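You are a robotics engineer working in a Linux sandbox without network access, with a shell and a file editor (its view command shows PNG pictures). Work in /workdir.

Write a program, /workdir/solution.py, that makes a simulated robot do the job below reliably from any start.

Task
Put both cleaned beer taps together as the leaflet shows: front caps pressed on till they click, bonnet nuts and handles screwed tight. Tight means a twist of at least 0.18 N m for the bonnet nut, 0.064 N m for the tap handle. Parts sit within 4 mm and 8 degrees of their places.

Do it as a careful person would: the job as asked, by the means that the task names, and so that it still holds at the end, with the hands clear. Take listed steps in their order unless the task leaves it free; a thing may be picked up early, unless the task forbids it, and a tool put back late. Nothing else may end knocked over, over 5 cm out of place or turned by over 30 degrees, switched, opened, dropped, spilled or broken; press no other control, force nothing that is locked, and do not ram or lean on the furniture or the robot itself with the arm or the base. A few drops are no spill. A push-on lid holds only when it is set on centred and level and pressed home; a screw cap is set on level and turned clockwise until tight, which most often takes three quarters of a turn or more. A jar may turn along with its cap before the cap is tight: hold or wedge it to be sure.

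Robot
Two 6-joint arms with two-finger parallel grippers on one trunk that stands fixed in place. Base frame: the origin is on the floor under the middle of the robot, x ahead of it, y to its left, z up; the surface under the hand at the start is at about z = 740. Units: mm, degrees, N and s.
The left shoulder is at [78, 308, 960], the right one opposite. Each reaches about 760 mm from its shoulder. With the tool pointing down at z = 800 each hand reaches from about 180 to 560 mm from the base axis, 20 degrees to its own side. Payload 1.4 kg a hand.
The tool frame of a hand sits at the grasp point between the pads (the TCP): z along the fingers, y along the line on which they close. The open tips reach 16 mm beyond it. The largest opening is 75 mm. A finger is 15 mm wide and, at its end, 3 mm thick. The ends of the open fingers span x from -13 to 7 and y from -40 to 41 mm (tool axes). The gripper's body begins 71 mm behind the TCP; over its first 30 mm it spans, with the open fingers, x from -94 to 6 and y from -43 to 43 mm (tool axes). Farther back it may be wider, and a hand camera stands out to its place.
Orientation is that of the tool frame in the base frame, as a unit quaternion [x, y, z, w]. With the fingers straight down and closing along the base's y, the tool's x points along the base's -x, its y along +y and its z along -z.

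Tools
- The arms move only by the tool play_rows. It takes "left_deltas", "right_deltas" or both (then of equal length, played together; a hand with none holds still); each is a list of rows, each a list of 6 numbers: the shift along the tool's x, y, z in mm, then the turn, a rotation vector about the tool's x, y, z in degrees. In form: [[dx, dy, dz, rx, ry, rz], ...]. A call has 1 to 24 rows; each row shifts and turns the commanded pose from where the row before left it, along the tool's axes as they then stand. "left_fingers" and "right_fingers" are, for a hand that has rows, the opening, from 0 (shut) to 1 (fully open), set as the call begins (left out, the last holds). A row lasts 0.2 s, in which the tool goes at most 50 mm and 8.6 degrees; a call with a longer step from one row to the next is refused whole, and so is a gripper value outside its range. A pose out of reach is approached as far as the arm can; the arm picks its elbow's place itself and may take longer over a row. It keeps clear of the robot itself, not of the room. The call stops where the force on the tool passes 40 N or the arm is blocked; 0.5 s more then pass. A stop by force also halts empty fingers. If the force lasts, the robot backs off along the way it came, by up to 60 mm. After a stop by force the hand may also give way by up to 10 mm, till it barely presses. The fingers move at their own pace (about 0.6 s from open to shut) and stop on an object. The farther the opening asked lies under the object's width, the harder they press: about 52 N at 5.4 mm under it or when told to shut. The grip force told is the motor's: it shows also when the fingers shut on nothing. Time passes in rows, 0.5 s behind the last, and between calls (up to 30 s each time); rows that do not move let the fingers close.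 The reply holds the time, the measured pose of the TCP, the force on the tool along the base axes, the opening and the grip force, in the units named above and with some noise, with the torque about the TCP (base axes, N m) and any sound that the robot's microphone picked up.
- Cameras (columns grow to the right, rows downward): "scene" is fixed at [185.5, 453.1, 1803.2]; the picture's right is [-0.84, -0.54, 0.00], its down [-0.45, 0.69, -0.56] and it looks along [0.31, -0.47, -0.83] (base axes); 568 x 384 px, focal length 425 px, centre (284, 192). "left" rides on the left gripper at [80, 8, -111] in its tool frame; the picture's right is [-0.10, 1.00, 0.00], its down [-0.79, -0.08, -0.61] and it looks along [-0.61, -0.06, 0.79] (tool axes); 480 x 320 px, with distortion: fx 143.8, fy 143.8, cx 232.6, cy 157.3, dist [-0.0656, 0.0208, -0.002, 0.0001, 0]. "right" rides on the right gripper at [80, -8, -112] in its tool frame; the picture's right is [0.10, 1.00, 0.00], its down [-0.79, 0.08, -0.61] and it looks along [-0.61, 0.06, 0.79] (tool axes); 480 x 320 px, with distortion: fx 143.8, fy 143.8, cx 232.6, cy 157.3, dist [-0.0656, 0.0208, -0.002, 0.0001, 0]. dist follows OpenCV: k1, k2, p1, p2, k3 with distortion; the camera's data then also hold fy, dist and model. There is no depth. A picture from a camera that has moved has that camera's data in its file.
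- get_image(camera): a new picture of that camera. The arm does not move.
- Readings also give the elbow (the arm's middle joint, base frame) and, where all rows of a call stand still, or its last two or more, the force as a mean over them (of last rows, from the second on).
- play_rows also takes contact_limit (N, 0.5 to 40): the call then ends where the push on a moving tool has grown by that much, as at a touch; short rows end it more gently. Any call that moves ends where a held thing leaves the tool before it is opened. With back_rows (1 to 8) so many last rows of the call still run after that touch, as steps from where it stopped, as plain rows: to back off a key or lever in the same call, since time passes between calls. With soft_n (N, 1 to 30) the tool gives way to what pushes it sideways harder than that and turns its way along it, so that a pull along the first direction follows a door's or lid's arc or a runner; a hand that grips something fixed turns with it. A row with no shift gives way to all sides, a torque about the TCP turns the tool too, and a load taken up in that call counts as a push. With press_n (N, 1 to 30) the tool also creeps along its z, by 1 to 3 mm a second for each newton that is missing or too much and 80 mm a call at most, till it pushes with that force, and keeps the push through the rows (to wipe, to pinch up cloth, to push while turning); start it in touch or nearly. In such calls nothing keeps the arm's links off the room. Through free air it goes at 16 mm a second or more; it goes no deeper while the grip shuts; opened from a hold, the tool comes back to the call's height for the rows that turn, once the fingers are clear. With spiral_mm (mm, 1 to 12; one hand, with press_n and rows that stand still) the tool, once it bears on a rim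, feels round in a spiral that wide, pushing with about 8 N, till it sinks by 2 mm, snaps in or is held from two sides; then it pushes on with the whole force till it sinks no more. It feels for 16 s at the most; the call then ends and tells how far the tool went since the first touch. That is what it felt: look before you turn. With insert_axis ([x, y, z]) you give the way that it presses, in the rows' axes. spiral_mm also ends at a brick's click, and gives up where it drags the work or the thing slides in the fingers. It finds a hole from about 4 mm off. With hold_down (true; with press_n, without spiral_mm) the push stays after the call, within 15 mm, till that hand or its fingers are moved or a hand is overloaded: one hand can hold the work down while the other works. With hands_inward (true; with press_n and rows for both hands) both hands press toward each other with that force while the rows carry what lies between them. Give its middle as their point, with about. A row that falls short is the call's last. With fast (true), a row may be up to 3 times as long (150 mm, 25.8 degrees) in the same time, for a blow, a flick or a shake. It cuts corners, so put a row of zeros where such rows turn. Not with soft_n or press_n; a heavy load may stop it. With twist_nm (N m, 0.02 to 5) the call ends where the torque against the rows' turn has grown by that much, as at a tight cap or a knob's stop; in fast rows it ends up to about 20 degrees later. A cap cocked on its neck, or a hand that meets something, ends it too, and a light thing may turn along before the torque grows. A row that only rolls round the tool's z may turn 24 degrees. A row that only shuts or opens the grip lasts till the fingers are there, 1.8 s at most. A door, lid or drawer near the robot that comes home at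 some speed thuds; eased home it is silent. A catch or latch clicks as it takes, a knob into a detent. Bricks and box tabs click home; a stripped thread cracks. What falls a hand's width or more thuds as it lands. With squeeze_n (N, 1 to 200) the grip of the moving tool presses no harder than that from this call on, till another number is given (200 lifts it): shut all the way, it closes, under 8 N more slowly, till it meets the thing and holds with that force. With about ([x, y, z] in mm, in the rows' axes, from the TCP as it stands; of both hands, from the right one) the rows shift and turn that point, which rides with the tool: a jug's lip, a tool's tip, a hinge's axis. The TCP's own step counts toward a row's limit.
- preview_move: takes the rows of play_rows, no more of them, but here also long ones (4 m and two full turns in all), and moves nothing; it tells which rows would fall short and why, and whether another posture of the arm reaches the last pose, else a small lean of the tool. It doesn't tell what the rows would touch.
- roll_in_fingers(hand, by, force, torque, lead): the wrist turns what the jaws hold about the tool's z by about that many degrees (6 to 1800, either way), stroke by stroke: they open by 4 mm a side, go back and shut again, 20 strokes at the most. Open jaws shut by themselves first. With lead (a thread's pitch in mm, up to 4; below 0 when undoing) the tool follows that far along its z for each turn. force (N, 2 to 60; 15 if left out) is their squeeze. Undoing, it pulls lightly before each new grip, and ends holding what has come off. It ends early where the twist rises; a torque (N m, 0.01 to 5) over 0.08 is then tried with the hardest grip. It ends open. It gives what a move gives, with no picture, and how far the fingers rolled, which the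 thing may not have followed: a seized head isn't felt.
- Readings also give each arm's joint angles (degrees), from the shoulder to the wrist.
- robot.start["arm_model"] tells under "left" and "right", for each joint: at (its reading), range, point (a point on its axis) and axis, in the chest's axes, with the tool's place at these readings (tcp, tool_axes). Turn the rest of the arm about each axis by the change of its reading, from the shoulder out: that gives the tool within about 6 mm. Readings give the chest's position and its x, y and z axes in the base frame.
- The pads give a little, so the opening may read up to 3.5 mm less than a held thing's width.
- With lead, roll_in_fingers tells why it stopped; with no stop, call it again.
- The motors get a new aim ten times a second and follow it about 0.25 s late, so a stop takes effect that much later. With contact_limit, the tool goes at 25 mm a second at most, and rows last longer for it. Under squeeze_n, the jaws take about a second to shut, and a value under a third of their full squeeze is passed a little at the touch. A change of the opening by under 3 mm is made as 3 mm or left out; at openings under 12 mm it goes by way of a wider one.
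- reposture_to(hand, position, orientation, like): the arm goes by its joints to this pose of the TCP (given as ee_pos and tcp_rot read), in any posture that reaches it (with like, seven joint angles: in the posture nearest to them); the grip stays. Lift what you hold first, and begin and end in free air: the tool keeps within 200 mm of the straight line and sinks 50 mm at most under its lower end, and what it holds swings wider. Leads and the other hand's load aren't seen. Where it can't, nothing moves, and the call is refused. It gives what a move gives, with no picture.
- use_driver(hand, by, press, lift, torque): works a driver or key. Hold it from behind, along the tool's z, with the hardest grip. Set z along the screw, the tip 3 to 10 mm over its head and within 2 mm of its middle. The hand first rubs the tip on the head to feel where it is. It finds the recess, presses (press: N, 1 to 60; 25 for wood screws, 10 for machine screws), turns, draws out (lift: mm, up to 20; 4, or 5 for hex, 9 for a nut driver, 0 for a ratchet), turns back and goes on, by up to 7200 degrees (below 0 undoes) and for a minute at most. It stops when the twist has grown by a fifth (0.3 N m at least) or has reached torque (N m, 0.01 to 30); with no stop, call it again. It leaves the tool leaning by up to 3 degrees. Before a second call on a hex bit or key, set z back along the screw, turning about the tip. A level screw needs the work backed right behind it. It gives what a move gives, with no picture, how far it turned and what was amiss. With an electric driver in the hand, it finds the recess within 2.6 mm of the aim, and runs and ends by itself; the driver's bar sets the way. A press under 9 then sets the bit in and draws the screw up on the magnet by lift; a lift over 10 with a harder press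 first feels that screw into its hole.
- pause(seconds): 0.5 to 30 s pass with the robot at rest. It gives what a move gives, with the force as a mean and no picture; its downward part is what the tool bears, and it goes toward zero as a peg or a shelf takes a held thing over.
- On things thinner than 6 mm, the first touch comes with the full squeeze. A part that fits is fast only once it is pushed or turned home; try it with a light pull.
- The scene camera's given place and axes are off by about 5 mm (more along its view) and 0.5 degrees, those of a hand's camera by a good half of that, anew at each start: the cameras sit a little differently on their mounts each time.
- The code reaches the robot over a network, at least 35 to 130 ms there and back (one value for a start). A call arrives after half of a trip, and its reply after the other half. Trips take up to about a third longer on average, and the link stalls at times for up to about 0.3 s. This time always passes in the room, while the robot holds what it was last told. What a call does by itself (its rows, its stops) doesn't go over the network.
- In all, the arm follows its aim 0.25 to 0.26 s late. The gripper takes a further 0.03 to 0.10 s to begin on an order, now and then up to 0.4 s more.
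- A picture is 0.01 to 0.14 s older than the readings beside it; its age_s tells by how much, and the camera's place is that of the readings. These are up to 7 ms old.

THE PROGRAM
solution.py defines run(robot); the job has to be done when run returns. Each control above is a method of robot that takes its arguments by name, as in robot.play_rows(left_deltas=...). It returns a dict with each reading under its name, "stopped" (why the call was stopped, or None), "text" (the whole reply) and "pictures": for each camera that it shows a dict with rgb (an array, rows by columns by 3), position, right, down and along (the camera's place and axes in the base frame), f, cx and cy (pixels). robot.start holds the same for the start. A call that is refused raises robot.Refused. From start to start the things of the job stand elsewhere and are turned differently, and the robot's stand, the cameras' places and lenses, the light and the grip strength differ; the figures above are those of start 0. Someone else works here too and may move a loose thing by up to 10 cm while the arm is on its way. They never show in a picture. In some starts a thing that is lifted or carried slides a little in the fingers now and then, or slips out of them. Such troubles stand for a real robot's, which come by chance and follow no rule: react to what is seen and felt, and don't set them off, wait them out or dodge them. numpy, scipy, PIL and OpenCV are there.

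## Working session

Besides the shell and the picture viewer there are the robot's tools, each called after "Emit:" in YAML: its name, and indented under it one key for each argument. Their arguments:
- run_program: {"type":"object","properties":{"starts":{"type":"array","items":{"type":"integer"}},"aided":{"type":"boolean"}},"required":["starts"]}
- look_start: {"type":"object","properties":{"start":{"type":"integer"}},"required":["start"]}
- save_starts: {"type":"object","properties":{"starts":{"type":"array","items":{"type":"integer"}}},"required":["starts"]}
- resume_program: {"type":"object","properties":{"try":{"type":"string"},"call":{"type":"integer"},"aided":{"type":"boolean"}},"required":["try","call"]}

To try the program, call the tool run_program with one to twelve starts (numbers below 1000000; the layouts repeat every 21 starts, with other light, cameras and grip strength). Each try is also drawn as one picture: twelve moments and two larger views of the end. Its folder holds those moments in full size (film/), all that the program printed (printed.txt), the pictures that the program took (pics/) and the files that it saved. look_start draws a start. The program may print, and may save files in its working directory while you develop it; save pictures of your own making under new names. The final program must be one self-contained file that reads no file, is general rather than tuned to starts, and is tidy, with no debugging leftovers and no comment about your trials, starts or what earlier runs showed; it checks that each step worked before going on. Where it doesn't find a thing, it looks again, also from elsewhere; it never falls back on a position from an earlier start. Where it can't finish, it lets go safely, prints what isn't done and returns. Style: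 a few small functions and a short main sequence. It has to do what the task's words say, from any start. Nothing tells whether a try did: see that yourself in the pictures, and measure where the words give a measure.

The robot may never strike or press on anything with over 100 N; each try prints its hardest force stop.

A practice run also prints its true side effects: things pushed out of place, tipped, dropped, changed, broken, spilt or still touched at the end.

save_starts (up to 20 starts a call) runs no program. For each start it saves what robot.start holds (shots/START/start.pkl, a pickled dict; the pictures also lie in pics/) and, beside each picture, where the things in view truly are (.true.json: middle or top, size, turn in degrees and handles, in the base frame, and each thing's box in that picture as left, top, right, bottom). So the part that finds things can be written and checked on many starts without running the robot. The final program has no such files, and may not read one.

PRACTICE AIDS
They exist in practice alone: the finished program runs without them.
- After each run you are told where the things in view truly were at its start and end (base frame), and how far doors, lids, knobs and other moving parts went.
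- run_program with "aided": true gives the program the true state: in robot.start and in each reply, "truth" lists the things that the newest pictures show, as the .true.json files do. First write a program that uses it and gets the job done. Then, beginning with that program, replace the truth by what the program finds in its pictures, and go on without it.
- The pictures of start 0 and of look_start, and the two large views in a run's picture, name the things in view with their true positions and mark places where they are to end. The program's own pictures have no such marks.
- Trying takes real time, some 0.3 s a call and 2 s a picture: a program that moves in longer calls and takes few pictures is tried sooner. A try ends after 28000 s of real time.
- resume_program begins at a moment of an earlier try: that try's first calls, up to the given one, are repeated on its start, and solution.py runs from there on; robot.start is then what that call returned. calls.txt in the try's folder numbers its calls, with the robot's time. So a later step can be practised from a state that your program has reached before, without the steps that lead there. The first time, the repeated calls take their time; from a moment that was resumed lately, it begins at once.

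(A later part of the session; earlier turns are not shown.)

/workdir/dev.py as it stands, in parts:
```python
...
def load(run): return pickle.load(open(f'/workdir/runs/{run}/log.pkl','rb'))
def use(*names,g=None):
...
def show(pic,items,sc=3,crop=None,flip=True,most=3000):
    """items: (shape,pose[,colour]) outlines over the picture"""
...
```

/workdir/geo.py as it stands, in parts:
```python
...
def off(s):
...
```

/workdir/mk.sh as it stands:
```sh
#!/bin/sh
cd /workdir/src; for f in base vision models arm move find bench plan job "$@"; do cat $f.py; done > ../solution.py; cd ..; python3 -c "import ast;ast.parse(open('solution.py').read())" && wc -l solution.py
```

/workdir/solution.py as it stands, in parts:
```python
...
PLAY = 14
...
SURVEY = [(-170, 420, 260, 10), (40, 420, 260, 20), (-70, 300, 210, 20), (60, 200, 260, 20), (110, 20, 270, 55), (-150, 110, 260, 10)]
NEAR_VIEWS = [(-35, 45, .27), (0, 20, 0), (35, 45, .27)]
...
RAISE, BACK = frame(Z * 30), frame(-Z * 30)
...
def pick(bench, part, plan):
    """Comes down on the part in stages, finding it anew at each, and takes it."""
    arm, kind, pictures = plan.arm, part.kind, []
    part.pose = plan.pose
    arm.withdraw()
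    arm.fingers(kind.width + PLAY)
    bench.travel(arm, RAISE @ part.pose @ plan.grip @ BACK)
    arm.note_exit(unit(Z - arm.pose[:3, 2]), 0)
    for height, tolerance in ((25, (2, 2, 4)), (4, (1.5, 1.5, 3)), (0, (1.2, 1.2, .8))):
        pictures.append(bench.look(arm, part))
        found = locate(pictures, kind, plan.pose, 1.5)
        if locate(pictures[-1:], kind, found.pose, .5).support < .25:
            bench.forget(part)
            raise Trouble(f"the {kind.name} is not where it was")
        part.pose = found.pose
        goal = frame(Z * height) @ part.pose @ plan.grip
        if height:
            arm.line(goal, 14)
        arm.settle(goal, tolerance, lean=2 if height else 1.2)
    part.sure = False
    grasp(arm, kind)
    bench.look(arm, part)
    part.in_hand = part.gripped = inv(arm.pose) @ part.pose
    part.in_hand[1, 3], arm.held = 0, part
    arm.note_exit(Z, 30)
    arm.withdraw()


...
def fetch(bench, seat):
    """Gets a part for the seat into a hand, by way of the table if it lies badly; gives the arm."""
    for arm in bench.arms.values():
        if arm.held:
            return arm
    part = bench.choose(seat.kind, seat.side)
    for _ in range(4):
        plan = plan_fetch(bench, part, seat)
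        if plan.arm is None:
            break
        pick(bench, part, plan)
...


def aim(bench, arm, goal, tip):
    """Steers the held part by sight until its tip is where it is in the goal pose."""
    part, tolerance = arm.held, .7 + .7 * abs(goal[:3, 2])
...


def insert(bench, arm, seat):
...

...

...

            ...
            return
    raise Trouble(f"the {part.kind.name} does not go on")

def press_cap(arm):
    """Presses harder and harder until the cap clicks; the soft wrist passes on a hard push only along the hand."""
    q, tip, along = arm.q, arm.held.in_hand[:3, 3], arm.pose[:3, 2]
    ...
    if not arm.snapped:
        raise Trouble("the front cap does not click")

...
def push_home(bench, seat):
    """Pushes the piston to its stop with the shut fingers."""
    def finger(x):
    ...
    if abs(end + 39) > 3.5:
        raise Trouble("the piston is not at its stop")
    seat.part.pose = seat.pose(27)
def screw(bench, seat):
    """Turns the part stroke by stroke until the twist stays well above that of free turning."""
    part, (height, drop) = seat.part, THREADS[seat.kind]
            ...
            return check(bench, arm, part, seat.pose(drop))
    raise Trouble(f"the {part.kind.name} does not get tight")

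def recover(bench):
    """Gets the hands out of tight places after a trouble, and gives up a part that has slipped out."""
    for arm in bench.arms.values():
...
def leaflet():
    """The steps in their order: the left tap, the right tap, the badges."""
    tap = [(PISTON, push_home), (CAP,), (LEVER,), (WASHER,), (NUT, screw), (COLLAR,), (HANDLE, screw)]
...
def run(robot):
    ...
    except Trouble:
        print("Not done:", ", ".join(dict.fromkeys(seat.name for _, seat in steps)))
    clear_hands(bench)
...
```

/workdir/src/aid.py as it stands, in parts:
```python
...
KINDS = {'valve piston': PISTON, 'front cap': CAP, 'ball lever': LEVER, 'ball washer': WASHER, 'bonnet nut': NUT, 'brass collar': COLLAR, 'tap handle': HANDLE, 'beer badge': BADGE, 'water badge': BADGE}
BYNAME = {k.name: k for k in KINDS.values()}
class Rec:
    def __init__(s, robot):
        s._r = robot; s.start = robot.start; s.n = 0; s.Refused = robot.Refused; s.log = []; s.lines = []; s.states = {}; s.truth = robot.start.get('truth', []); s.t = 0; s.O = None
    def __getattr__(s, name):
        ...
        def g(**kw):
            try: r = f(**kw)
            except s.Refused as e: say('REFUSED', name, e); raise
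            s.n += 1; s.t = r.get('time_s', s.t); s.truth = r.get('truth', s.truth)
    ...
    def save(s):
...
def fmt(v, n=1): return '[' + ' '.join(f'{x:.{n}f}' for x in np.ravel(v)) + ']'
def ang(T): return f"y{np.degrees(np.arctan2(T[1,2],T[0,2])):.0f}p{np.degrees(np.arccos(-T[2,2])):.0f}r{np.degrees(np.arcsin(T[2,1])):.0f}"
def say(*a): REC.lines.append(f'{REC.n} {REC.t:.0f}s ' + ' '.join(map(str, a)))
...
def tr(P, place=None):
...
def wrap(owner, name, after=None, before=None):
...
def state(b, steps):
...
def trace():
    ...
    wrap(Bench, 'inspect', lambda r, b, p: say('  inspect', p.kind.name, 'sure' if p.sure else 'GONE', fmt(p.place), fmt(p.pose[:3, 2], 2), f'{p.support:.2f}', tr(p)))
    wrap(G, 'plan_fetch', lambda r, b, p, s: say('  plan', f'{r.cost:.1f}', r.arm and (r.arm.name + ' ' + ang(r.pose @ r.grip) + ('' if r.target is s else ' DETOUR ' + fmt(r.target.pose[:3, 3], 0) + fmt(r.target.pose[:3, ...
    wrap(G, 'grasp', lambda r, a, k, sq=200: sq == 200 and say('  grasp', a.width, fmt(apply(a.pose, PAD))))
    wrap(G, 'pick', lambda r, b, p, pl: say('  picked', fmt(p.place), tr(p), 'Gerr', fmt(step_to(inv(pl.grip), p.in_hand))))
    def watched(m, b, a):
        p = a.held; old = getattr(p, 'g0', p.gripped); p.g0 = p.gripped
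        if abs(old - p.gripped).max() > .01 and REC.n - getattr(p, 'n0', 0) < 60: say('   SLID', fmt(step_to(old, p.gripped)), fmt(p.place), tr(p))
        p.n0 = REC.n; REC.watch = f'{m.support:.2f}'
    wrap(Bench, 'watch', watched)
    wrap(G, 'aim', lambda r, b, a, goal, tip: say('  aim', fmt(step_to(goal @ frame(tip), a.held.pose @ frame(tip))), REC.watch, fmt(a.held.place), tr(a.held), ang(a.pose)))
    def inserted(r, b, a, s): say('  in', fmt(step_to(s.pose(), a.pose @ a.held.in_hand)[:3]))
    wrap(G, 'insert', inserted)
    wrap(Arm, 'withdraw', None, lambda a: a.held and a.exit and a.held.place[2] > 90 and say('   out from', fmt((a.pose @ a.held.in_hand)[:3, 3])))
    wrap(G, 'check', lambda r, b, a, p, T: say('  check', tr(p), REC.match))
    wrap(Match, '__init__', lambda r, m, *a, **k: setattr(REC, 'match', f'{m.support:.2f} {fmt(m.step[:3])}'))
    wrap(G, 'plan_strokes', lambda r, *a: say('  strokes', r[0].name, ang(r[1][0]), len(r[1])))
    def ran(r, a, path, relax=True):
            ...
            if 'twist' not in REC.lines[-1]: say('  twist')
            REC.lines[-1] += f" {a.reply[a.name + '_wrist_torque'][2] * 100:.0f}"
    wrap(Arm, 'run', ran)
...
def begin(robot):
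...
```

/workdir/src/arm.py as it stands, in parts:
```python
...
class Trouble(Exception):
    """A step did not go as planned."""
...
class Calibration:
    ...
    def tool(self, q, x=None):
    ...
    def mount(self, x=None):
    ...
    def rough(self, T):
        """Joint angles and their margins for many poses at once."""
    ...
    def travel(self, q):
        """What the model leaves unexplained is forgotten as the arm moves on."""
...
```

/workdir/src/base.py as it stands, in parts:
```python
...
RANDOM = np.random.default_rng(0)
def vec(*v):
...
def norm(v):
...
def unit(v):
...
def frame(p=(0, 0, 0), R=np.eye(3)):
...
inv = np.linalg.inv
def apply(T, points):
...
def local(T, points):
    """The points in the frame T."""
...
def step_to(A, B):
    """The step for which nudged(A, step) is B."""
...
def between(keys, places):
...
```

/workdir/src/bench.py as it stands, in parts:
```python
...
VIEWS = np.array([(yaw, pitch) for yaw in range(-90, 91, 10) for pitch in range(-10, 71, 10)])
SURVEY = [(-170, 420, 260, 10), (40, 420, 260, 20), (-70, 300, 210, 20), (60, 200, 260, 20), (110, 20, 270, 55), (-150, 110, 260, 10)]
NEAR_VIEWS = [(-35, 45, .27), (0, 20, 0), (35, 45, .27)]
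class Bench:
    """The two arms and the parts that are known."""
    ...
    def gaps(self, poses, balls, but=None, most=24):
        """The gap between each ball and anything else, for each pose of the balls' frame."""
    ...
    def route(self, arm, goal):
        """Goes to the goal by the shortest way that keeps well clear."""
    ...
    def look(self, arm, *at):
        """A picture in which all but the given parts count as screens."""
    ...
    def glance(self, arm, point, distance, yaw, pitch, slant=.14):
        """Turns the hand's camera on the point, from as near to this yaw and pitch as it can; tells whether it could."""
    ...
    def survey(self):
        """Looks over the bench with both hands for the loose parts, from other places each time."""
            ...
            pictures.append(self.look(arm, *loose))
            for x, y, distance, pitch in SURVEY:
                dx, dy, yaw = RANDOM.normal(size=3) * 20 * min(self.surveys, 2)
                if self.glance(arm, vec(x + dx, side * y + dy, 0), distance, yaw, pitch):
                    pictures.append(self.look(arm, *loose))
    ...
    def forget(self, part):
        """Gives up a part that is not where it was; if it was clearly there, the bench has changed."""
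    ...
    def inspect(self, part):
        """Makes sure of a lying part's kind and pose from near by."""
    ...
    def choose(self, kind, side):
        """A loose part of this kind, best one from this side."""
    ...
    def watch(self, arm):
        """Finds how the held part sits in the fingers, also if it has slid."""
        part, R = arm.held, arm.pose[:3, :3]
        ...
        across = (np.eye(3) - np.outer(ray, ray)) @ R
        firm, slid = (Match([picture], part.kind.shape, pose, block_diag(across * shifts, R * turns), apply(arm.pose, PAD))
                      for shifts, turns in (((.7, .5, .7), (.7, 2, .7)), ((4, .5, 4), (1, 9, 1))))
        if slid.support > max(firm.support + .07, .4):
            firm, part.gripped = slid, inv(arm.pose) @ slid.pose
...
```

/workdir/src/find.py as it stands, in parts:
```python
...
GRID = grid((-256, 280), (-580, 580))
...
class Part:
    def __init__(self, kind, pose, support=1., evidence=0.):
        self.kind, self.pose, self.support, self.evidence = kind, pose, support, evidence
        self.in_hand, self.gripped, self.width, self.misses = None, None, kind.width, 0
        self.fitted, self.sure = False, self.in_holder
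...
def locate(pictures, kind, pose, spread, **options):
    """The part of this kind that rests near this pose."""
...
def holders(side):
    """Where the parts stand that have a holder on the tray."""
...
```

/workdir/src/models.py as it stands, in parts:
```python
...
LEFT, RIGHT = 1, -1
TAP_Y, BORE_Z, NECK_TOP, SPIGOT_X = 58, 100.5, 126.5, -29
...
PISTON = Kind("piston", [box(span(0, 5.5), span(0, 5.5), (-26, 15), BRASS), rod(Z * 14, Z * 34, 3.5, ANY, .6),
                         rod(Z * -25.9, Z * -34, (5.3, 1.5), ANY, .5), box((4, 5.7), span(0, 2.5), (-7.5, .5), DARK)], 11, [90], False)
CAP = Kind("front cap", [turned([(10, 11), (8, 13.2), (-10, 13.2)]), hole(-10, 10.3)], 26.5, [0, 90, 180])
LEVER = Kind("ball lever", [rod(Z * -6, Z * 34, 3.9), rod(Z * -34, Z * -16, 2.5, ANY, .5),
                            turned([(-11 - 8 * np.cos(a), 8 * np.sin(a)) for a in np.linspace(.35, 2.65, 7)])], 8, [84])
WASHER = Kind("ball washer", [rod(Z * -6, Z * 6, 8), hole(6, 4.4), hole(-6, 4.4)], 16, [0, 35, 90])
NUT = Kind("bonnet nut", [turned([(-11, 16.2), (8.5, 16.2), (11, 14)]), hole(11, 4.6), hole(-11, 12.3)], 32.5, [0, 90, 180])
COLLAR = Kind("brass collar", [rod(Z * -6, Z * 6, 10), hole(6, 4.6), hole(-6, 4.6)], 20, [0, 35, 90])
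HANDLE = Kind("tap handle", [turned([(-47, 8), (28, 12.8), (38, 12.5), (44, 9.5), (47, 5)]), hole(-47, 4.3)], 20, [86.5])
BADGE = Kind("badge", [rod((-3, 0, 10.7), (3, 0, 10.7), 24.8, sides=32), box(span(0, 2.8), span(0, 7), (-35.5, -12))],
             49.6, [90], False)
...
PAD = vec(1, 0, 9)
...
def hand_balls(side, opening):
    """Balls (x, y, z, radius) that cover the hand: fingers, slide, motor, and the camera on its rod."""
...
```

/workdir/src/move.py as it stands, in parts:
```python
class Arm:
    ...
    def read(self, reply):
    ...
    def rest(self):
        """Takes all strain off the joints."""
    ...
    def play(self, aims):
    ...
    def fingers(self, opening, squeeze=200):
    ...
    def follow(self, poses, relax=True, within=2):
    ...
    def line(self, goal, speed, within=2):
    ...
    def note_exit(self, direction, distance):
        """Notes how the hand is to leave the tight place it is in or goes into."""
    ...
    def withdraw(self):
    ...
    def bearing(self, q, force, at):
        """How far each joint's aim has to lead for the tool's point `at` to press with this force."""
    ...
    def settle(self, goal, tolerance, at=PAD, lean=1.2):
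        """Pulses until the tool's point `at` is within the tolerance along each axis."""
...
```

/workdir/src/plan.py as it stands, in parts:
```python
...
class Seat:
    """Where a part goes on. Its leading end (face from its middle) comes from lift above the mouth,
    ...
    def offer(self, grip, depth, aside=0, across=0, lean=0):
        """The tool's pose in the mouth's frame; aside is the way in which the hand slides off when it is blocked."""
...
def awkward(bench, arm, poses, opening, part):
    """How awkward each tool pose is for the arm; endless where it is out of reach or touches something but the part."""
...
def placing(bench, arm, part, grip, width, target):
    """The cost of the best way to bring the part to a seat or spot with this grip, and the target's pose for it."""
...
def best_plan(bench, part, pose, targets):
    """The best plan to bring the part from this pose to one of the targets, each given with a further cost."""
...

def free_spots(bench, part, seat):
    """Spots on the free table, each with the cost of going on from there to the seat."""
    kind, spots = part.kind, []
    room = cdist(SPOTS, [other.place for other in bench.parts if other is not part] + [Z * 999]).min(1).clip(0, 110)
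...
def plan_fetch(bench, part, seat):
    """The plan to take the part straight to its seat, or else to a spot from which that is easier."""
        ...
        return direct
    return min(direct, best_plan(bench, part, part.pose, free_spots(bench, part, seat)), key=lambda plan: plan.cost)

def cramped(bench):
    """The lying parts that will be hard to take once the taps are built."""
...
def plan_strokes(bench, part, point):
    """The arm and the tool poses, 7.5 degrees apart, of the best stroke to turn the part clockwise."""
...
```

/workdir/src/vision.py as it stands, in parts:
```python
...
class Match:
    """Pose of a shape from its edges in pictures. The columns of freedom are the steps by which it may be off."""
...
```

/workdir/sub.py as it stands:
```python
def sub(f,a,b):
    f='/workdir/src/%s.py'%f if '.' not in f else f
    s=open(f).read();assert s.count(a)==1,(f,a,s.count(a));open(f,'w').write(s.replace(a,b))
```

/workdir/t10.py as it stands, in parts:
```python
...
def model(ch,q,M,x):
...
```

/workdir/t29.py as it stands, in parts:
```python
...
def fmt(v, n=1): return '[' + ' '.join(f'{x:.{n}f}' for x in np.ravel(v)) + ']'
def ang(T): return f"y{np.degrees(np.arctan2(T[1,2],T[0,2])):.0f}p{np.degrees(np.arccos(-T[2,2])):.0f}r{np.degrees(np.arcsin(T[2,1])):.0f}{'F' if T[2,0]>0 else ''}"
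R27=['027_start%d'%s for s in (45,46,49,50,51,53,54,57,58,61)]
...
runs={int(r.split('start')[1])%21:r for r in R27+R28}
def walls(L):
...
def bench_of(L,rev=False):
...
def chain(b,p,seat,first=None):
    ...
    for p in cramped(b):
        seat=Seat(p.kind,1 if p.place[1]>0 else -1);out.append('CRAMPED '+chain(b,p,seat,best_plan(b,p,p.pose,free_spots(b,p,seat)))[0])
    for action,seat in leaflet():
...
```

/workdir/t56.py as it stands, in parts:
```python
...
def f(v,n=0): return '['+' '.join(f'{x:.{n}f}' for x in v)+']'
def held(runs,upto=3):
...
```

```bash
cd /workdir && cat > src/job.py <<'EOF'
# ---------------------------------------------------------------- the job

SEARCH = [(0, 0), (-1.5, 0), (1.5, 0), (0, 1), (0, -1), (-3, 0), (3, 0)]
FINGER_TIP = vec(-3.5, 0, 16)
THREADS = {NUT: (133, 4.4), HANDLE: (184, 5)}  # height at which it is turned, and how far it goes down


def grasp(arm, width, squeeze=200):
    arm.fingers(0, squeeze)
    if arm.width < 3 or abs(arm.width - width) > 4:
        raise Trouble("the fingers missed the part")


def let_go(arm):
    arm.rest()
    arm.fingers(arm.width + PLAY + 1)
    if arm.held:
        arm.held.pose = arm.pose @ arm.held.in_hand
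        arm.held.in_hand = arm.held = None
    arm.note_exit(-arm.pose[:3, 2], 40)
    arm.withdraw()


def pick(bench, part, plan):
    """Comes down on the part in stages, finding it anew at each, and takes it."""
    arm, grip, kind, pictures = plan.arm, plan.grip, part.kind, []
    part.sure, part.misses = part.in_holder, part.misses + 1
    if arm is None:
        raise Trouble(f"no way to take the {kind.name}")
    part.pose = plan.pose
    arm.withdraw()
    arm.fingers(grip.width + PLAY)
    bench.travel(arm, frame(grip.away * 30) @ part.pose @ grip.tool @ BACK)
    arm.note_exit(unit(grip.away - arm.pose[:3, 2]), 0)
    for distance, tolerance in ((25, (2, 2, 4)), (4, (1.5, 1.5, 3)), (0, (1.2, 1.2, .8))):
        pictures.append(bench.look(arm, part))
        found = locate(pictures, kind, plan.pose, 1.5)
        if locate(pictures[-1:], kind, found.pose, .5).support < .25:
            bench.forget(part)
            raise Trouble(f"the {kind.name} is not where it was")
        part.pose = found.pose
        goal = frame(grip.away * distance) @ part.pose @ grip.tool
        if distance:
            arm.line(goal, 14)
        arm.settle(goal, tolerance, lean=2 if distance else 1.2)
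    part.sure = False
    grasp(arm, grip.width)
    bench.look(arm, part)
    part.in_hand = part.gripped = inv(arm.pose) @ part.pose
    part.in_hand[1, 3], part.misses, arm.held = 0, 0, part
    arm.note_exit(unit(grip.away + Z * .2), 30)
    arm.withdraw()


def placing_held(bench, arm, target):
    return placing(bench, arm, arm.held, inv(arm.held.in_hand), arm.width - 3, target)


def put_down(bench, arm, spots):
    """Lays the held part on the best of the spots."""
    part, spot = arm.held, min(spots, key=lambda spot: spot[0] + placing_held(bench, arm, spot[1])[0])[1]
    cost, pose = placing_held(bench, arm, spot)
    if cost == np.inf:
        raise Trouble(f"no place for the {part.kind.name}")
    bench.travel(arm, RAISE @ pose @ inv(part.in_hand))
    arm.note_exit(Z, 0)
    for height in (6, -1.5):
        bench.watch(arm)
        arm.line(frame(Z * height) @ pose @ inv(part.in_hand), 6)
    let_go(arm)
    part.pose = spot.pose


def lay_aside(bench, arm, side):
    put_down(bench, arm, free_spots(bench, arm.held, side))


def make_room(bench, seat):
    """Looks the bench over, and moves the parts that the built taps would hem in."""
    if bench.stale:
        bench.survey()
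    for part in cramped(bench):
        bench.inspect(part)
        if part.sure:
            plan = best_plan(bench, part, part.pose, free_spots(bench, part, seat.side))
            pick(bench, part, plan)
            lay_aside(bench, plan.arm, seat.side)


def fetch(bench, seat):
    """Gets a part for the seat into a hand, by way of the table if it lies badly; gives the arm."""
    for _ in range(5):
        arm = next((arm for arm in bench.arms.values() if arm.held), None)
        if arm is None:
            part = bench.choose(seat.kind, seat.side)
            plan = plan_fetch(bench, part, seat)
            pick(bench, part, plan)
            if plan.target is not seat:
                lay_aside(bench, plan.arm, seat.side)
                continue
            arm = plan.arm
        if arm.held.kind is seat.kind and placing_held(bench, arm, seat)[0] < np.inf:
            return arm
        lay_aside(bench, arm, seat.side)
    raise Trouble(f"no good grip on the {seat.kind.name}")


def aim(bench, arm, goal, tip):
    """Steers the held part by sight until its tip is where it is in the goal pose."""
    part, tolerance = arm.held, .7 + .7 * abs(goal[:3, 2])
    for _ in range(3):
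        bench.watch(arm)
        error = abs(step_to(goal @ frame(tip), part.pose @ frame(tip)))
        if (error < np.r_[tolerance * 1.3, 2.5, 2.5, 2.5]).all():
            return
        if error[:3].max() > 3.5:
            arm.line(goal @ inv(part.in_hand), 4)
        arm.settle(goal @ inv(part.in_hand), tolerance, apply(part.in_hand, tip), 2)


def insert(bench, arm, seat):
    """Feels the held part into its mouth and brings it to its depth; tells whether it went."""
    part, tip, entry = arm.held, -Z * seat.face, min(seat.depth + 4, 13)
    mouth = placing_held(bench, arm, seat)[1]

    def hand(*key):
        return mouth @ seat.offer(inv(part.in_hand), *key)

    def reached(depth):
        end = local(mouth, apply(arm.pose @ part.in_hand, tip))
        return -end[2] > depth and norm(end[:2]) < 4.5

    for aside, across in SEARCH:
        leaning = seat.aside + aside, across, seat.lean
        bench.travel(arm, hand(-seat.lift, *leaning))
        bench.watch(arm)
        arm.rest()
        arm.note_exit(mouth[:3, 2], 0)
        arm.line(hand(-6, *leaning), 8)
        aim(bench, arm, hand(-3.5, *leaning) @ part.in_hand, tip)
        keys = [(-3.5, *leaning), (0, *leaning), (7, aside, across, seat.lean), (entry, 0, 0, 0)]
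        arm.follow([hand(*key) for key in between(keys, np.interp(range(1, 36), (0, 3, 21, 35), range(4)))])
        if reached(3) and seat.depth > 10:
            arm.line(hand(seat.depth + 4 * (seat.kind is not PISTON)), 4)
        if reached(max(seat.depth - 4, 3)):
            return True
    return False


def press_cap(arm):
    """Presses harder and harder until the cap clicks; the soft wrist passes on a hard push only along the hand."""
    q, tip, along = arm.q, arm.held.in_hand[:3, 3], arm.pose[:3, 2]
    arm.snapped, force = False, np.zeros(3)
    for push in range(13, 36, 3):
        last, force = force, 11 * X + (push - 11) * along / along[0]
        arm.play([q + arm.bearing(q, f, tip) for f in between([last, force], (.3, .7, 1, 1, 1))])
        if arm.snapped:
            break
    arm.play([q + arm.bearing(q, f, tip) for f in np.linspace(force, 0, 6)])
    if not arm.snapped:
        raise Trouble("the front cap does not click")


def check(bench, arm, part, pose):
    """Makes sure by a picture, and by more from elsewhere if in doubt, that the part sits in this pose and no higher."""
    part.pose, part.fitted, pictures = pose, False, []
    for view in [None] + NEAR_VIEWS:
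        if view is None or bench.glance(arm, part.place, 130 + part.kind.half, *view):
            pictures.append(bench.look(arm, part))
            match = Match(pictures, part.kind.shape, pose, np.diag(np.r_[.5 + 3.5 * abs(pose[:3, 2] * Z), 1, 1, .01]))
            if match.support > .25 and match.step[2] < 2.8:
                part.fitted = True
                return
    if match.support > .25:
        part.pose, part.sure = match.pose, True
    elif part in bench.parts:
        bench.forget(part)
    raise Trouble(f"the {part.kind.name} does not sit at its place")


def put_on(bench, seat):
    arm = fetch(bench, seat)
    part = seat.part = arm.held
    if not insert(bench, arm, seat):
        lay_aside(bench, arm, seat.side)
        raise Trouble(f"the {part.kind.name} does not go on")
    if seat.kind is CAP:
        press_cap(arm)
    let_go(arm)
    if seat.kind is not PISTON:
        check(bench, arm, part, seat.pose())


def push_home(bench, seat):
    """Pushes the piston to its stop with the shut fingers."""
    def finger(x):
        return tool((x, seat.side * TAP_Y, BORE_Z - 10), 0, 40) @ frame(-FINGER_TIP)

    arm = min(bench.arms.values(), key=lambda arm: awkward(bench, arm, np.array([finger(-85), finger(-42)]), 0, seat.part).sum())
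    bench.travel(arm, finger(-88))
    bench.look(arm)
    arm.fingers(0)
    arm.note_exit(-X, 0)
    arm.settle(finger(-75), (3, 1, 2))
    for x in (-50, -22):
        bench.look(arm)
        arm.line(finger(x), 4)
    end = apply(arm.pose, FINGER_TIP)[0]
    arm.withdraw()
    if abs(end + 39) > 3.5:
        raise Trouble("the piston is not at its stop")
    seat.part.pose, seat.part.fitted = seat.pose(27), True


def screw(bench, seat):
    """Turns the part stroke by stroke until the twist stays well above that of free turning."""
    part, (height, drop) = seat.part, THREADS[seat.kind]
    arm, poses = plan_strokes(bench, part, vec(*seat.mouth[:2, 3], height))
    arm.fingers(part.kind.width + WIDE)
    bench.travel(arm, poses[0] @ BACK)
    bench.look(arm)
    arm.note_exit(-arm.pose[:3, 2], 0)
    arm.line(poses[0], 12)
    bench.look(arm)
    pieces, twists, high = np.split(poses[1:], len(poses) // 3), [], 0
    for n in range(100):
        if n % len(pieces) == 0:
            if n:
                arm.fingers(part.kind.width + WIDE)
                arm.follow(poses[::-1])
            arm.settle(poses[0], 2, lean=3)
            arm.rest()
            grasp(arm, part.kind.width, 28)
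        arm.follow(pieces[n % len(pieces)], relax=False)
        twists.append(arm.reply[arm.name + "_wrist_torque"][2])
        free = np.median(twists[n % len(pieces):-1:len(pieces)] or [.2])
        high = (high + 1) * (twists[-1] > min(free + .2, .4))
        if high == 2:
            let_go(arm)
            return check(bench, arm, part, seat.pose(drop))
    raise Trouble(f"the {part.kind.name} does not get tight")


def clear_hand(bench, arm):
    if arm.held:
        lay_aside(bench, arm, arm.side)
    bench.route(arm, arm.aside)


def recover(bench):
    """Gets the hands out of tight places after a trouble, and gives up a part that has slipped out."""
    for arm in bench.arms.values():
        arm.rest()
        if arm.held:
            arm.fingers(0)
        if arm.held and arm.width < 3:
            bench.forget(arm.held)
            arm.held, bench.stale = None, True
        if arm.exit and not arm.held:
            arm.fingers(arm.width + PLAY)
        arm.withdraw()


def attempt(bench, action, target):
    """Tries a step several times; tells whether it worked."""
    for _ in range(7):
        try:
            action(bench, target)
            return True
        except Trouble as trouble:
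            print(f"{target.name}: {trouble}")
            with contextlib.suppress(Trouble):
                recover(bench)
    return False


def leaflet():
    """The steps in their order: the left tap, the right tap, the badges."""
    tap = [(PISTON, push_home), (CAP,), (LEVER,), (WASHER,), (NUT, screw), (COLLAR,), (HANDLE, screw)]
    parts = [(Seat(kind, side), after) for side in (LEFT, RIGHT) for kind, *after in tap] + [(Seat(BADGE, side), []) for side in (LEFT, RIGHT)]
    return [(action, seat) for seat, after in parts for action in (put_on, *after)]


def run(robot):
    bench, steps = Bench(robot), leaflet()
    attempt(bench, make_room, steps[0][1])
    while steps and attempt(bench, *steps[0]):
        steps.pop(0)
    if steps:
        print("Not done:", ", ".join(dict.fromkeys(seat.name for _, seat in steps)))
    for arm in sorted(bench.arms.values(), key=lambda arm: not arm.held):
        attempt(bench, clear_hand, arm)


EOF
python3 - <<'EOF'
from sub import sub
sub('plan','''def free_spots(bench, part, seat):
    """Spots on the free table, each with the cost of going on from there to the seat."""
    kind, spots = part.kind, []''','''def free_spots(bench, part, side):
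    """Spots on the free table, each with the cost of going on from there to the part's seat on this side."""
    kind, seat, spots = part.kind, Seat(part.kind, side), []''')
sub('plan','free_spots(bench, part, seat)), key','free_spots(bench, part, seat.side)), key')
sub('find','''self.in_hand, self.gripped, self.width, self.misses = None, None, kind.width, 0''','''self.in_hand, self.gripped, self.misses = None, None, 0''')
sub('bench','''        """Finds how the held part sits in the fingers, also if it has slid."""''','''        """Finds how the held part sits in the fingers, also if it has slid; only shifts across the line of sight show."""''')
sub('bench','''        firm, slid = (Match([picture], part.kind.shape, pose, block_diag(across * shifts, R * turns), apply(arm.pose, PAD))
                      for shifts, turns in (((.7, .5, .7), (.7, 2, .7)), ((4, .5, 4), (1, 9, 1))))
        if slid.support > max(firm.support + .07, .4):''','''        firm, slid = (Match([picture], part.kind.shape, pose, block_diag(across * (give, .5, give), R * .7), apply(arm.pose, PAD))
                      for give in (.7, 4))
        if slid.support > .4 and slid.score > firm.score + 7:''')
sub('bench','''SURVEY = [(-170, 420, 260, 10), (40, 420, 260, 20), (-70, 300, 210, 20), (60, 200, 260, 20), (110, 20, 270, 55), (-150, 110, 260, 10)]''',
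'''SURVEY = [(-170, 420, 260, 0, 10), (40, 420, 260, 0, 20), (-70, 300, 210, 0, 20), (60, 200, 260, 0, 20), (130, 60, 260, -50, 40),
          (110, 20, 270, 0, 55), (-150, 110, 260, 0, 10)]  # x and y of the point, distance, yaw and pitch''')
sub('bench','''            for x, y, distance, pitch in SURVEY:
                dx, dy, yaw = RANDOM.normal(size=3) * 20 * min(self.surveys, 2)
                if self.glance(arm, vec(x + dx, side * y + dy, 0), distance, yaw, pitch):''','''            for x, y, distance, yaw, pitch in SURVEY:
                dx, dy, swing = RANDOM.normal(size=3) * 20 * min(self.surveys, 2)
                if self.glance(arm, vec(x + dx, side * y + dy, 0), distance, side * yaw + swing, pitch):''')
s=open('t29.py').read().replace('free_spots(b,p,seat)','free_spots(b,p,seat.side)');open('t29.py','w').write(s)
EOF
export OMP_NUM_THREADS=1 OPENBLAS_NUM_THREADS=1
cat > t60.py <<'EOF'
from t29 import *
for L in (4,3,0,7,8,12):
    b=bench_of(L)
    b.travel=lambda arm,T:print('   ',arm.name,fmt(T[:3,3],0),ang(T),'eye',fmt((T@arm.model.mount())[:3,3],0))
    print(L)
    for side,arm in b.arms.items():
        for x,y,d,yaw,p in SURVEY[4:6]:
            if not b.glance(arm,vec(x,side*y,0),d,side*yaw,p): print('   none')
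EOF
python3 t60.py; cat t54.py; grep -h -A6 -B3 "TROUBLE" runs/029*/dev.txt | grep -v twist | head -60
```

```text
4
    left [100 180 90] y-80p70r0 eye [86 310 54]
   none
    right [100 -179 91] y80p70r0 eye [86 -310 54]
   none
3
    left [102 181 90] y-80p70r0 eye [86 310 54]
   none
   none
   none
0
   none
   none
   none
   none
7
   none
   none
   none
   none
8
    left [103 179 88] y-80p70r0 eye [86 310 54]
   none
   none
   none
12
    left [100 178 93] y-80p70r0 eye [86 310 54]
   none
    right [95 -50 150] y0p30r0 eye [-30 -60 205]
   none
"""true in-hand drift of held parts, per fetch"""
from dev import *
use('base','vision','models','arm','move','find')
import re
KINDS = {'valve piston': PISTON, 'front cap': CAP, 'ball lever': LEVER, 'ball washer': WASHER, 'bonnet nut': NUT, 'brass collar': COLLAR, 'tap handle': HANDLE, 'beer badge': BADGE, 'water badge': BADGE}
K={k.name:k for k in KINDS.values()}
def f(v,n=0): return '['+' '.join(f'{x:.{n}f}' for x in v)+']'
for run in sys.argv[1:]:
    D=load(run);O=D['O'];last=None;out=[];cnt=0
    for n,name,kw,r in D['log']:
        if 'pic' not in r: continue
        side,cam,tl,w,sup,parts=r['pic'];at=[(K[a],T) for a,T,x in parts if x]
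        if len(at)!=1 or abs(w-at[0][0].width)>3.5: last=None;continue
        k,T=at[0];t=[t for t in r.get('truth',[]) if KINDS.get(t['name']) is k]
        if not t: continue
        t=min(t,key=lambda t:norm(t['centre']-O-T[:3,3]))
        c=local(tl,t['centre']-O)
        if last is None: G=inv(tl)@T;last=1;cnt=0;out.append(f'{n} {side[0]} {k.name.split()[-1]}')
        cnt+=1
        if cnt>4: continue
        P=tl@G;tilt=np.degrees(np.arccos(P[2,2]))
        if k is PISTON: tilt=abs(tilt-90)
        d=t['centre']-O-P[:3,3]
        out[-1]+=f' | {f(d)} {t.get("tilt",0)-tilt:.0f}'
    print(run,*out,sep='\n')
341 518s   aim [2.9 -0.2 2.8 -0.6 5.1 -0.1] 0.71 [2.9 58.1 142.7] T[3 58 141]y-104t7 y-2p52r-2
344 528s    out from [1.7 59.5 135.6]
389 578s   aim [-0.9 0.4 0.4 2.1 -0.8 1.8] 0.71 [1.7 57.1 140.4] T[1 57 140]y-102t2 y3p59r2
392 588s TROUBLE the ball lever does not go on 0.72 [0.1 -0.0 1.3]
393 588s    out from [0.7 57.2 136.1]
413 611s   aim [-0.3 -0.5 0.2 -0.1 2.2 0.2] 0.66 [1.0 57.5 140.2] T[1 57 140]y-103t3 y-0p57r-0
416 621s    out from [1.2 58.1 135.4]
473 685s   aim [0.8 -0.3 1.8 -0.2 4.0 -0.6] 0.65 [1.7 57.8 141.7] T[2 58 141]y-104t4 y-1p55r-0
476 695s    out from [1.1 58.9 134.9]
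489 708s   aim [-0.2 0.8 1.0 -0.1 -0.2 0.7] 0.69 [1.1 58.9 141.0] T[0 59 141]y-102t1 y0p59r-0
--
557 832s   plan 2.2 left y-10p51r-0
571 850s   grasp 31.3 [-63.4 302.1 24.4]
574 853s    ! play_rows stopped in row 7 (left hand): the held thing left the tool; the commanded pose is now the measured one stopped in row 7 (left hand): the held thing left the tool; the commanded pose is now the measured one
575 854s TROUBLE stopped in row 7 (left hand): the held thing left the tool; the commanded pose is now the measured one 0.57 [0.0 0.1 0.1]
606 909s survey badge[12 260 48]0.69 handle[12 360 58]0.77 badge[13 -340 48]0.63 handle[12 -240 58]0.68 piston[-129 -240 28]0.57 lever[-61 -240 48]0.42 nut[-74 303 21]0.57 nut[-59 -299 22]0.56 washer[-105 -437 6]0.62 collar[-80 60 6]0.51 collar[-113 -67 6]0.53 cap[-78 -353 25]0.42
613 937s   inspect bonnet nut sure [-74.1 303.5 21.6] [-0.01 0.01 1.00] 0.51 T[-74 303 21]y28t0
613 937s   plan 2.1 right y49p45r-1
634 969s   grasp 31.6 [-75.7 301.7 24.3]
636 971s   picked [-74.5 302.5 21.5] T[-76 301 48]y28t1 Gerr [-0.5 0.0 1.4 -0.3 -0.4 0.0]
649 986s   aim [-0.7 -0.3 0.1 -0.4 0.5 0.0] 0.62 [-3.9 56.5 178.0] T[-3 56 177]y-2t7 y19p52r-1
--
1262 1878s   aim [0.6 -0.4 1.8 -0.2 1.3 0.5] 0.52 [-1.7 -58.3 141.8] T[0 -58 141]y-71t1 y0p43r-0
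1265 1888s    out from [-0.9 -58.4 136.3]
1322 1952s   aim [-3.8 -1.0 -1.9 -0.5 1.2 -0.7] 0.54 [-0.1 -58.7 138.1] T[1 -58 138]y-72t2 y-1p43r-1
1325 1962s TROUBLE the ball lever does not go on 0.53 [0.2 -0.3 0.4]
1327 1963s    out from [-0.7 -58.1 136.5]
1359 1999s   aim [-0.3 0.2 0.6 0.3 0.7 -0.2] 0.50 [0.1 -58.0 140.6] T[1 -58 140]y-73t1 y0p44r0
1362 2009s    out from [-0.3 -58.9 136.1]
1381 2031s   aim [0.6 -0.0 0.4 0.2 -0.5 0.2] 0.56 [-1.2 -58.1 140.4] T[-1 -58 140]y-73t1 y0p45r0
1384 2040s    out from [-0.6 -58.4 136.3]
1441 2105s   aim [-1.7 -0.2 -0.1 0.2 1.0 -0.2] 0.53 [0.3 -58.3 139.9] T[1 -58 140]y-73t2 y-0p44r-0
--
1517 2211s   aim [2.2 0.1 1.8 0.2 -0.1 -0.2] 0.60 [-0.8 -58.0 141.8] T[0 -58 142]y-75t1 y-0p45r0
1520 2221s    out from [0.3 -58.8 136.4]
1577 2286s   aim [-3.4 -0.8 -1.0 -0.1 2.0 -1.3] 0.50 [0.8 -58.7 138.9] T[1 -58 139]y-75t3 y-1p43r-1
1580 2295s TROUBLE the ball lever does not go on 0.50 [0.2 -0.2 0.5]
1582 2297s    out from [-0.2 -58.8 135.9]
1591 2307s   aim [-0.6 -0.5 -1.1 -0.4 1.2 -0.1] 0.55 [0.0 -58.3 138.9] T[1 -58 139]y-75t3 y-1p44r-0
1593 2316s    out from [0.1 -58.0 136.0]
1650 2380s   aim [1.3 -0.1 0.7 0.1 0.6 -0.3] 0.58 [0.2 -58.2 140.7] T[0 -58 141]y-76t2 y-1p44r-0
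1653 2390s    out from [0.4 -59.1 136.2]
1663 2401s   aim [-0.1 0.0 1.3 -0.3 0.7 0.5] 0.49 [1.8 -57.8 141.3] T[2 -58 141]y-75t3 y-0p44r-0
--
1738 2506s   aim [1.8 -0.1 4.2 -0.1 1.5 -0.3] 0.54 [-0.3 -58.0 144.2] T[1 -57 141]y-77t3 y-1p43r-0
1741 2516s    out from [0.0 -59.6 136.0]
1798 2581s   aim [-1.1 0.1 0.9 -0.2 -0.5 -0.2] 0.59 [1.6 -57.8 140.9] T[1 -58 140]y-77t2 y-1p45r-0
1801 2590s TROUBLE the ball lever does not go on 0.58 [0.2 -0.1 0.6]
1803 2592s    out from [0.5 -58.4 136.4]
1813 2603s   aim [0.3 0.0 -0.4 0.1 0.1 -0.1] 0.62 [0.4 -58.0 139.6] T[0 -58 139]y-77t3 y-0p44r-0
1815 2612s    out from [1.0 -59.3 136.1]
1872 2677s   aim [1.7 0.2 1.8 0.5 -0.4 0.0] 0.61 [0.0 -58.1 141.8] T[0 -59 142]y-77t2 y0p45r-0
1875 2686s    out from [0.5 -57.7 135.1]
1904 2719s   aim [-0.0 0.2 0.5 0.7 0.1 -0.7] 0.56 [1.5 -58.2 140.5] T[1 -58 140]y-78t3 y-0p44r0
--
2408 3489s   picked [12.3 -340.4 47.4] T[12 -341 77]y-90t0 Gerr [-0.0 3.7 1.5 -1.0 -0.6 0.4]
2432 3516s    SLID [-2.4 -0.9 2.6 0.7 -20.8 -1.0] [57.1 -111.3 164.9] T[54 -114 165]y-89t10
2437 3522s   aim [10.9 -0.8 -0.9 -0.7 -19.0 -6.0] 0.55 [57.1 -111.3 164.9] T[43 -112 165]y-88t12 y22p37r18
2437 3522s TROUBLE a pose is out of reach 0.55 [-0.6 -0.3 -1.4]
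2439 3524s    out from [47.0 -110.5 164.2]
```

```bash
cd /workdir && export OMP_NUM_THREADS=1 OPENBLAS_NUM_THREADS=1
cat > t60.py <<'EOF'
from t29 import *
b=bench_of(0)
arm=b.arms[1]
for point,distance in ((vec(110,20,0),270),(vec(130,60,0),260)):
    poses = np.array([tool((0, 0, 0), *view) for view in VIEWS])
    poses[:, :3, 3] = point - poses[:, :3, :3] @ (arm.model.mount()[:3, 3] + distance * unit(vec(-.14, 0, 1)))
    margin = arm.model.rough(poses)[1]
    g=b.gaps(poses, hand_balls(arm.side, round(arm.width))).min(1)
    print(point);print(margin.reshape(19,9).round().astype(int)[::2]);print(g.reshape(19,9).round().astype(int)[::2])
print(apply(arm.model.base, arm.chain.points[0]))
EOF
python3 t60.py; grep -n "SURVEY =\|usable" old/src6/bench.py; python3 - <<'EOF'
from dev import *
use('base','vision','models','arm','move','find')
from t29 import ang,fmt
D=load('029_start84')
for n,name,kw,r in D['log'][:90]:
    if 'pic' in r: print(n,r['pic'][0],fmt(r['pic'][1][:3,3],0),fmt(r['pic'][2][:3,3],0),ang(r['pic'][2]))
EOF
```

```text
[110.  20.   0.]
[[ -9  -9  -9  -9  -9  -9  -9  -9  -9]
 [-10  -9  -9  -9  -9  -9  -9  13  22]
 [-11  -9  -9  -9  -9  -9  14  26  34]
 [-11  -9  -9  -9  -9  -9  16  29  37]
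 [-11  -9  -9  -9  -9  -9   9  23  31]
 [-10  -9  -9  -9  -9  -9  -9   2  14]
 [ -9  -9  -9  -9  -9  -9  -9  -9  -9]
 [ -9  -9  -9  -9  -9  -9  -9 -15 -26]
 [ -9  -9  -9 -11 -15 -20 -27 -36 -47]
 [ -9  -9 -11 -17 -23 -30 -38 -46 -55]]
[[ -5   6  11  12   9   1  -6  -9  -6]
 [-12 -12  11  12   9   1  -4   2 -12]
 [-30 -12  15  12   9   1   4  -8  -9]
 [-15 -12  15  12   9   1 -11  -7  -1]
 [-12   3  16  22   9   1  -4  -4  -2]
 [ 24  24  24  24   9   1  -6  -7  -9]
 [ 24  24  24  17   9   1  -6 -14 -10]
 [ 24  24  24  12   9   1  -1  -9 -17]
 [ 24  21  15  12   9   1 -11 -10  -4]
 [  6   7  11  12   9   6  -2  -2  -7]]
[130.  60.   0.]
[[ -9  -9  -9  -9  -9  -9  -9  -9  -9]
 [ -9  -9  -9  -9  -9  -9  -9   8  18]
 [-10  -9  -9  -9  -9  -9  11  24  32]
 [-10  -9  -9  -9  -9  -9  16  28  36]
 [-10  -9  -9  -9  -9  -9  10  24  32]
 [ -9  -9  -9  -9  -9  -9  -9   8  18]
 [ -9  -9  -9  -9  -9  -9  -9  -9  -9]
 [ -9  -9  -9  -9  -9  -9  -9  -9 -18]
 [ -9  -9  -9  -9 -12 -17 -23 -32 -44]
 [ -9  -9 -10 -15 -21 -28 -35 -44 -54]]
[[ -6   9  12  12  12  11   9  12  24]
 [-14  10  20  14   6  -1 -10 -12   3]
 [-12   4  24  18   6  -6 -12  -3   8]
 [-12  10  24  24  11  -5 -12  -7  -3]
 [ 22  24  24  24  18   0 -16 -15   1]
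 [ 24  24  24  24  21   2 -14 -15  -7]
 [ 24  24  24  24  14  -1 -16 -13 -18]
 [ 24  24  24  24  13   0 -12 -13 -17]
 [ 24  24  24  24  16   7  -2 -12 -19]
 [ 19  22  24  24  22  16   0 -10 -12]]
[-495.08  399.98  179.1 ]
5:SURVEY = [(-170, 420, 260, 10), (40, 420, 260, 20), (-70, 300, 210, 20), (60, 200, 260, 20), (110, 20, 270, 55), (-150, 110, 260, 10)]
74:        usable = (margin > 2) & (self.clearance(poses, hand_balls(round(arm.width))) > 12)
75:        for pose in poses[usable][np.argsort(cost[usable])[:3]]:
5 left [-362 408 281] [-236 400 219] y1p29r0
7 left [-249 418 248] [-150 408 149] y-1p10r-0
9 left [-82 420 230] [33 411 149] y-0p20r-0
11 left [-166 316 185] [-55 287 105] y-9p20r0
13 left [-88 254 207] [28 202 148] y-20p30r0
15 left [-210 158 248] [-139 87 150] y-41p10r-0
19 right [-359 -402 279] [-233 -395 216] y2p28r0
21 right [-241 -381 250] [-153 -427 151] y-29p10r0
23 right [-109 -364 207] [12 -405 149] y-20p30r0
25 right [-167 -282 186] [-53 -298 106] y-11p20r-0
27 right [-99 -201 205] [29 -198 146] y0p30r0
29 right [-230 -124 249] [-133 -104 149] y8p10r-0
33 left [-301 372 128] [-166 364 90] y-4p39r-5
36 left [-281 369 97] [-146 360 61] y-3p40r-3
39 left [-281 367 75] [-145 359 39] y-3p40r-4
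44 left [-282 371 73] [-147 361 36] y-2p39r-2
48 left [-233 69 118] [-94 59 103] y-0p49r-0
51 left [-217 67 114] [-77 58 102] y-0p50r-0
56 left [-215 67 114] [-76 58 103] y-0p51r-0
63 left [-210 67 172] [-74 59 137] y0p41r0
66 right [-239 55 137] [-103 60 101] y1p40r0
71 right [-226 53 133] [-90 58 100] y1p41r0
74 right [-200 54 138] [-65 59 103] y0p40r-0
80 left [-166 336 83] [-102 211 72] y-59p50r1
82 left [-147 246 148] [-42 195 71] y-23p21r-1
84 left [-227 215 78] [-88 229 65] y10p50r-0
87 left [-269 283 106] [-138 240 81] y-14p45r1
90 left [-248 281 74] [-116 236 58] y-14p48r1
```

```bash
cd /workdir && export OMP_NUM_THREADS=1 OPENBLAS_NUM_THREADS=1
cat > t60.py <<'EOF'
from t29 import *
for L in (4,3,0,7,8,12):
    b=bench_of(L);b.walls=np.maximum(150 - GRID[..., 0], 0);b.parts=[Part(kind, pose) for kind, pose in holders(LEFT) + holders(RIGHT)]
    b.travel=lambda arm,T:print('   ',arm.name[0],fmt(T[:3,3],0),ang(T),'eye',fmt((T@arm.model.mount())[:3,3],0),end='')
    print(L,geo.off(L))
    for x,y,d,yaw,p in [(110,110,290,-45,50),(110,60,330,-45,50),(90,0,340,-40,45)]:
        for side,arm in b.arms.items():
            if not b.glance(arm,vec(x,side*y,0),d,side*yaw,p): print('   none',end='')
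        print()
EOF
python3 t60.py
```

```text
4 [-50. 150.   0.]
    l [47 202 142] y-60p50r0 eye [-13 323 154]    r [64 -210 144] y70p50r0 eye [26 -341 154]
    l [30 181 164] y-60p50r0 eye [-30 302 175]    r [52 -192 165] y70p50r0 eye [14 -323 175]
    l [6 128 169] y-60p50r0 eye [-54 250 180]    r [29 -140 170] y70p50r0 eye [-9 -271 180]
3 [-50. 100.   0.]
    l [49 203 143] y-60p50r0 eye [-13 323 154]    r [50 -208 143] y60p50r0 eye [-13 -323 154]
    l [55 194 164] y-70p50r0 eye [14 323 175]    r [56 -198 164] y70p50r0 eye [14 -323 175]
    l [32 142 169] y-70p50r0 eye [-9 271 180]    r [33 -146 169] y70p50r0 eye [-9 -271 180]
0 [0. 0. 0.]
    l [53 194 143] y-60p50r0 eye [-13 323 154]    r [34 -187 141] y50p50r0 eye [-48 -298 154]
    l [57 185 165] y-70p50r0 eye [14 323 175]    r [32 -179 162] y60p50r0 eye [-30 -302 175]
    l [34 133 170] y-70p50r0 eye [-9 271 180]    r [7 -126 167] y60p50r0 eye [-54 -250 180]
7 [0. 0. 0.]
    l [65 211 145] y-70p50r0 eye [26 341 154]    r [32 -191 143] y50p50r0 eye [-48 -298 154]
    l [53 193 166] y-70p50r0 eye [14 323 175]    r [31 -183 164] y60p50r0 eye [-30 -302 175]
    l [30 141 171] y-70p50r0 eye [-9 271 180]    r [6 -130 169] y60p50r0 eye [-54 -250 180]
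8 [-50. 100.   0.]
    l [50 202 140] y-60p50r0 eye [-13 323 154]    r [48 -204 144] y60p50r0 eye [-13 -323 154]
    l [56 193 162] y-70p50r0 eye [14 323 175]    r [54 -195 166] y70p50r0 eye [14 -323 175]
    l [33 141 167] y-70p50r0 eye [-9 271 180]    r [31 -143 171] y70p50r0 eye [-9 -271 180]
12 [-50.  50.   0.]
    l [64 208 145] y-70p50r0 eye [26 341 154]    r [47 -200 145] y60p50r0 eye [-13 -323 154]
    l [53 190 166] y-70p50r0 eye [14 323 175]    r [30 -180 166] y60p50r0 eye [-30 -302 175]
    l [30 138 171] y-70p50r0 eye [-9 271 180]    r [5 -127 172] y60p50r0 eye [-54 -250 180]
```

```bash
cd /workdir && export OMP_NUM_THREADS=1 OPENBLAS_NUM_THREADS=1
python3 - <<'EOF'
from sub import sub
sub('bench','''(60, 200, 260, 0, 20), (130, 60, 260, -50, 40),
          (110, 20, 270, 0, 55), (-150, 110, 260, 0, 10)]''','''(60, 200, 260, 0, 20),
          (110, 110, 290, -45, 50), (-150, 110, 260, 0, 10)]''')
sub('aid','''            try: r = f(**kw)
''','''            if s.n > s.cap: raise Cap()
            try: r = f(**kw)
''')
sub('aid','''class Rec:
''','''class Cap(Exception): pass
class Rec:
    cap = 2300
''')
sub('aid','''def ang(T): return f"y{np.degrees(np.arctan2(T[1,2],T[0,2])):.0f}p{np.degrees(np.arccos(-T[2,2])):.0f}r{np.degrees(np.arcsin(T[2,1])):.0f}"''',
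'''def ang(T): return f"y{np.degrees(np.arctan2(T[1,2],T[0,2])):.0f}p{np.degrees(np.arccos(-T[2,2])):.0f}r{np.degrees(np.arcsin(T[2,1])):.0f}{'F' if T[2,0]>0 else ''}"''')
sub('aid','''ang(r.pose @ r.grip) + ('' if''','''f'w{r.grip.width} ' + ('' if r.grip.away is Z else 'back ') + ang(r.pose @ r.grip.tool) + ('' if''')
sub('aid','''step_to(inv(pl.grip), p.in_hand)''','''step_to(inv(pl.grip.tool), p.in_hand)''')
sub('aid','''        if abs(old - p.gripped).max() > .01 and REC.n - getattr(p, 'n0', 0) < 60: say('   SLID', fmt(step_to(old, p.gripped)), fmt(p.place), tr(p))
        p.n0 = REC.n; REC.watch = f'{m.support:.2f}\'''','''        if old is not p.gripped: say('   SLID', fmt(step_to(old, p.gripped)), fmt(p.place), tr(p))
        T = [t for t in REC.truth if KINDS.get(t['name']) is p.kind]
        if T and REC.O is not None:
            t = min(T, key=lambda t: norm(t['centre'] - REC.O - p.place)); tilt = np.degrees(np.arccos(p.pose[2, 2]))
            e, dt = (t['centre'] - REC.O - p.place) @ a.pose[:3, :3], t.get('tilt', 0) - (abs(tilt - 90) if p.kind is PISTON else tilt)
            if norm(e) > 3 or abs(dt) > 5: say('   OFF', fmt(e), f'tilt {dt:.0f}', f'{m.support:.2f}')
        REC.watch = f'{m.support:.2f}\'''')
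sub('aid','''    wrap(G, 'pick', lambda r, b, p, pl: say(''','''    wrap(G, 'put_down', lambda r, b, a, spots: say('  put down', ang(a.pose), fmt(REC.part.place, 0), fmt(REC.part.pose[:3, 2])), lambda b, a, spots: setattr(REC, 'part', a.held))
    wrap(G, 'pick', lambda r, b, p, pl: setattr(p, 'g0', p.gripped) or say(''')
sub('aid','''def inserted(r, b, a, s): say('  in', ''','''def inserted(r, b, a, s): say('  in' if r else '  NOT IN', ''')
sub('aid',"""say('  check', tr(p), REC.match))""","""say('  check', tr(p), REC.match))
    wrap(G, 'cramped', lambda r, b: r and say('cramped', *[p.kind.name + fmt(p.place, 0) for p in r]))""")
s=open('src/aid.py').read();i=s.index('def run(robot):')
open('src/aid.py','w').write(s[:i]+'''def run(robot):
    t = time.time()
    try:
        bench, steps = begin(robot); stop = globals().get('STOP', 99)
        if 'STATES' not in globals(): attempt(bench, make_room, steps[0][1])
        while steps and stop:
            REC.states[len(leaflet()) - len(steps)] = state(bench, steps); say(f'#{len(leaflet()) - len(steps)}', steps[0][0].__name__, steps[0][1].name)
            if not attempt(bench, *steps[0]): print('NOT DONE', steps[0][1].name); say('NOT DONE', REC.trouble); break
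            steps.pop(0); stop -= 1
        for arm in sorted(bench.arms.values(), key=lambda arm: not arm.held): attempt(bench, clear_hand, arm)
        say('END')
    except Cap: print('CAP'); say('CAP')
    except Exception: traceback.print_exc(); say(traceback.format_exc())
    REC.save(); print('real', round(time.time() - t), 'cpu', round(time.process_time()))
''')
EOF
./mk.sh aid; python3 -m pyflakes solution.py 2>/dev/null | head; ls -d runs/029*
```

```text
1643 solution.py
runs/029_start101
runs/029_start84
runs/029_start89
runs/029_start94
```

```bash
cd /workdir && export OMP_NUM_THREADS=1 OPENBLAS_NUM_THREADS=1
cat > t61.py <<'EOF'
from t29 import *
from PIL import Image
ims=[]
for L in (4,3):
    im=Image.open(f'shots/{L}/pics/000_scene.png').convert('RGB');im=im.crop((100,20,500,300)).resize((800,560),Image.LANCZOS);ims.append(np.array(im))
    w=walls(L);ij=np.argwhere(w==0);P=GRID[ij[:,0],ij[:,1]]
    print(L,runs.get(L),[(y,P[abs(P[:,1]-y)<2][:,0].min()) for y in range(-300,301,40) if (abs(P[:,1]-y)<2).any()])
Image.fromarray(np.hstack(ims)).save('pics/a.png')
EOF
python3 t61.py; ls shots/4 shots/4/pics
```

```text
4 028_start67 [(-300, np.float64(228.0)), (-260, np.float64(230.0)), (-220, np.float64(232.0)), (-180, np.float64(234.0))]
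3 028_start66 [(-300, np.float64(100.0)), (-260, np.float64(108.0)), (-220, np.float64(116.0)), (-180, np.float64(124.0)), (-140, np.float64(136.0)), (-100, np.float64(168.0))]
shots/4:
pics
start.pkl

shots/4/pics:
000_left.json
000_left.png
000_left.true.json
000_right.json
000_right.png
000_right.true.json
000_scene.json
000_scene.png
000_scene.true.json
```

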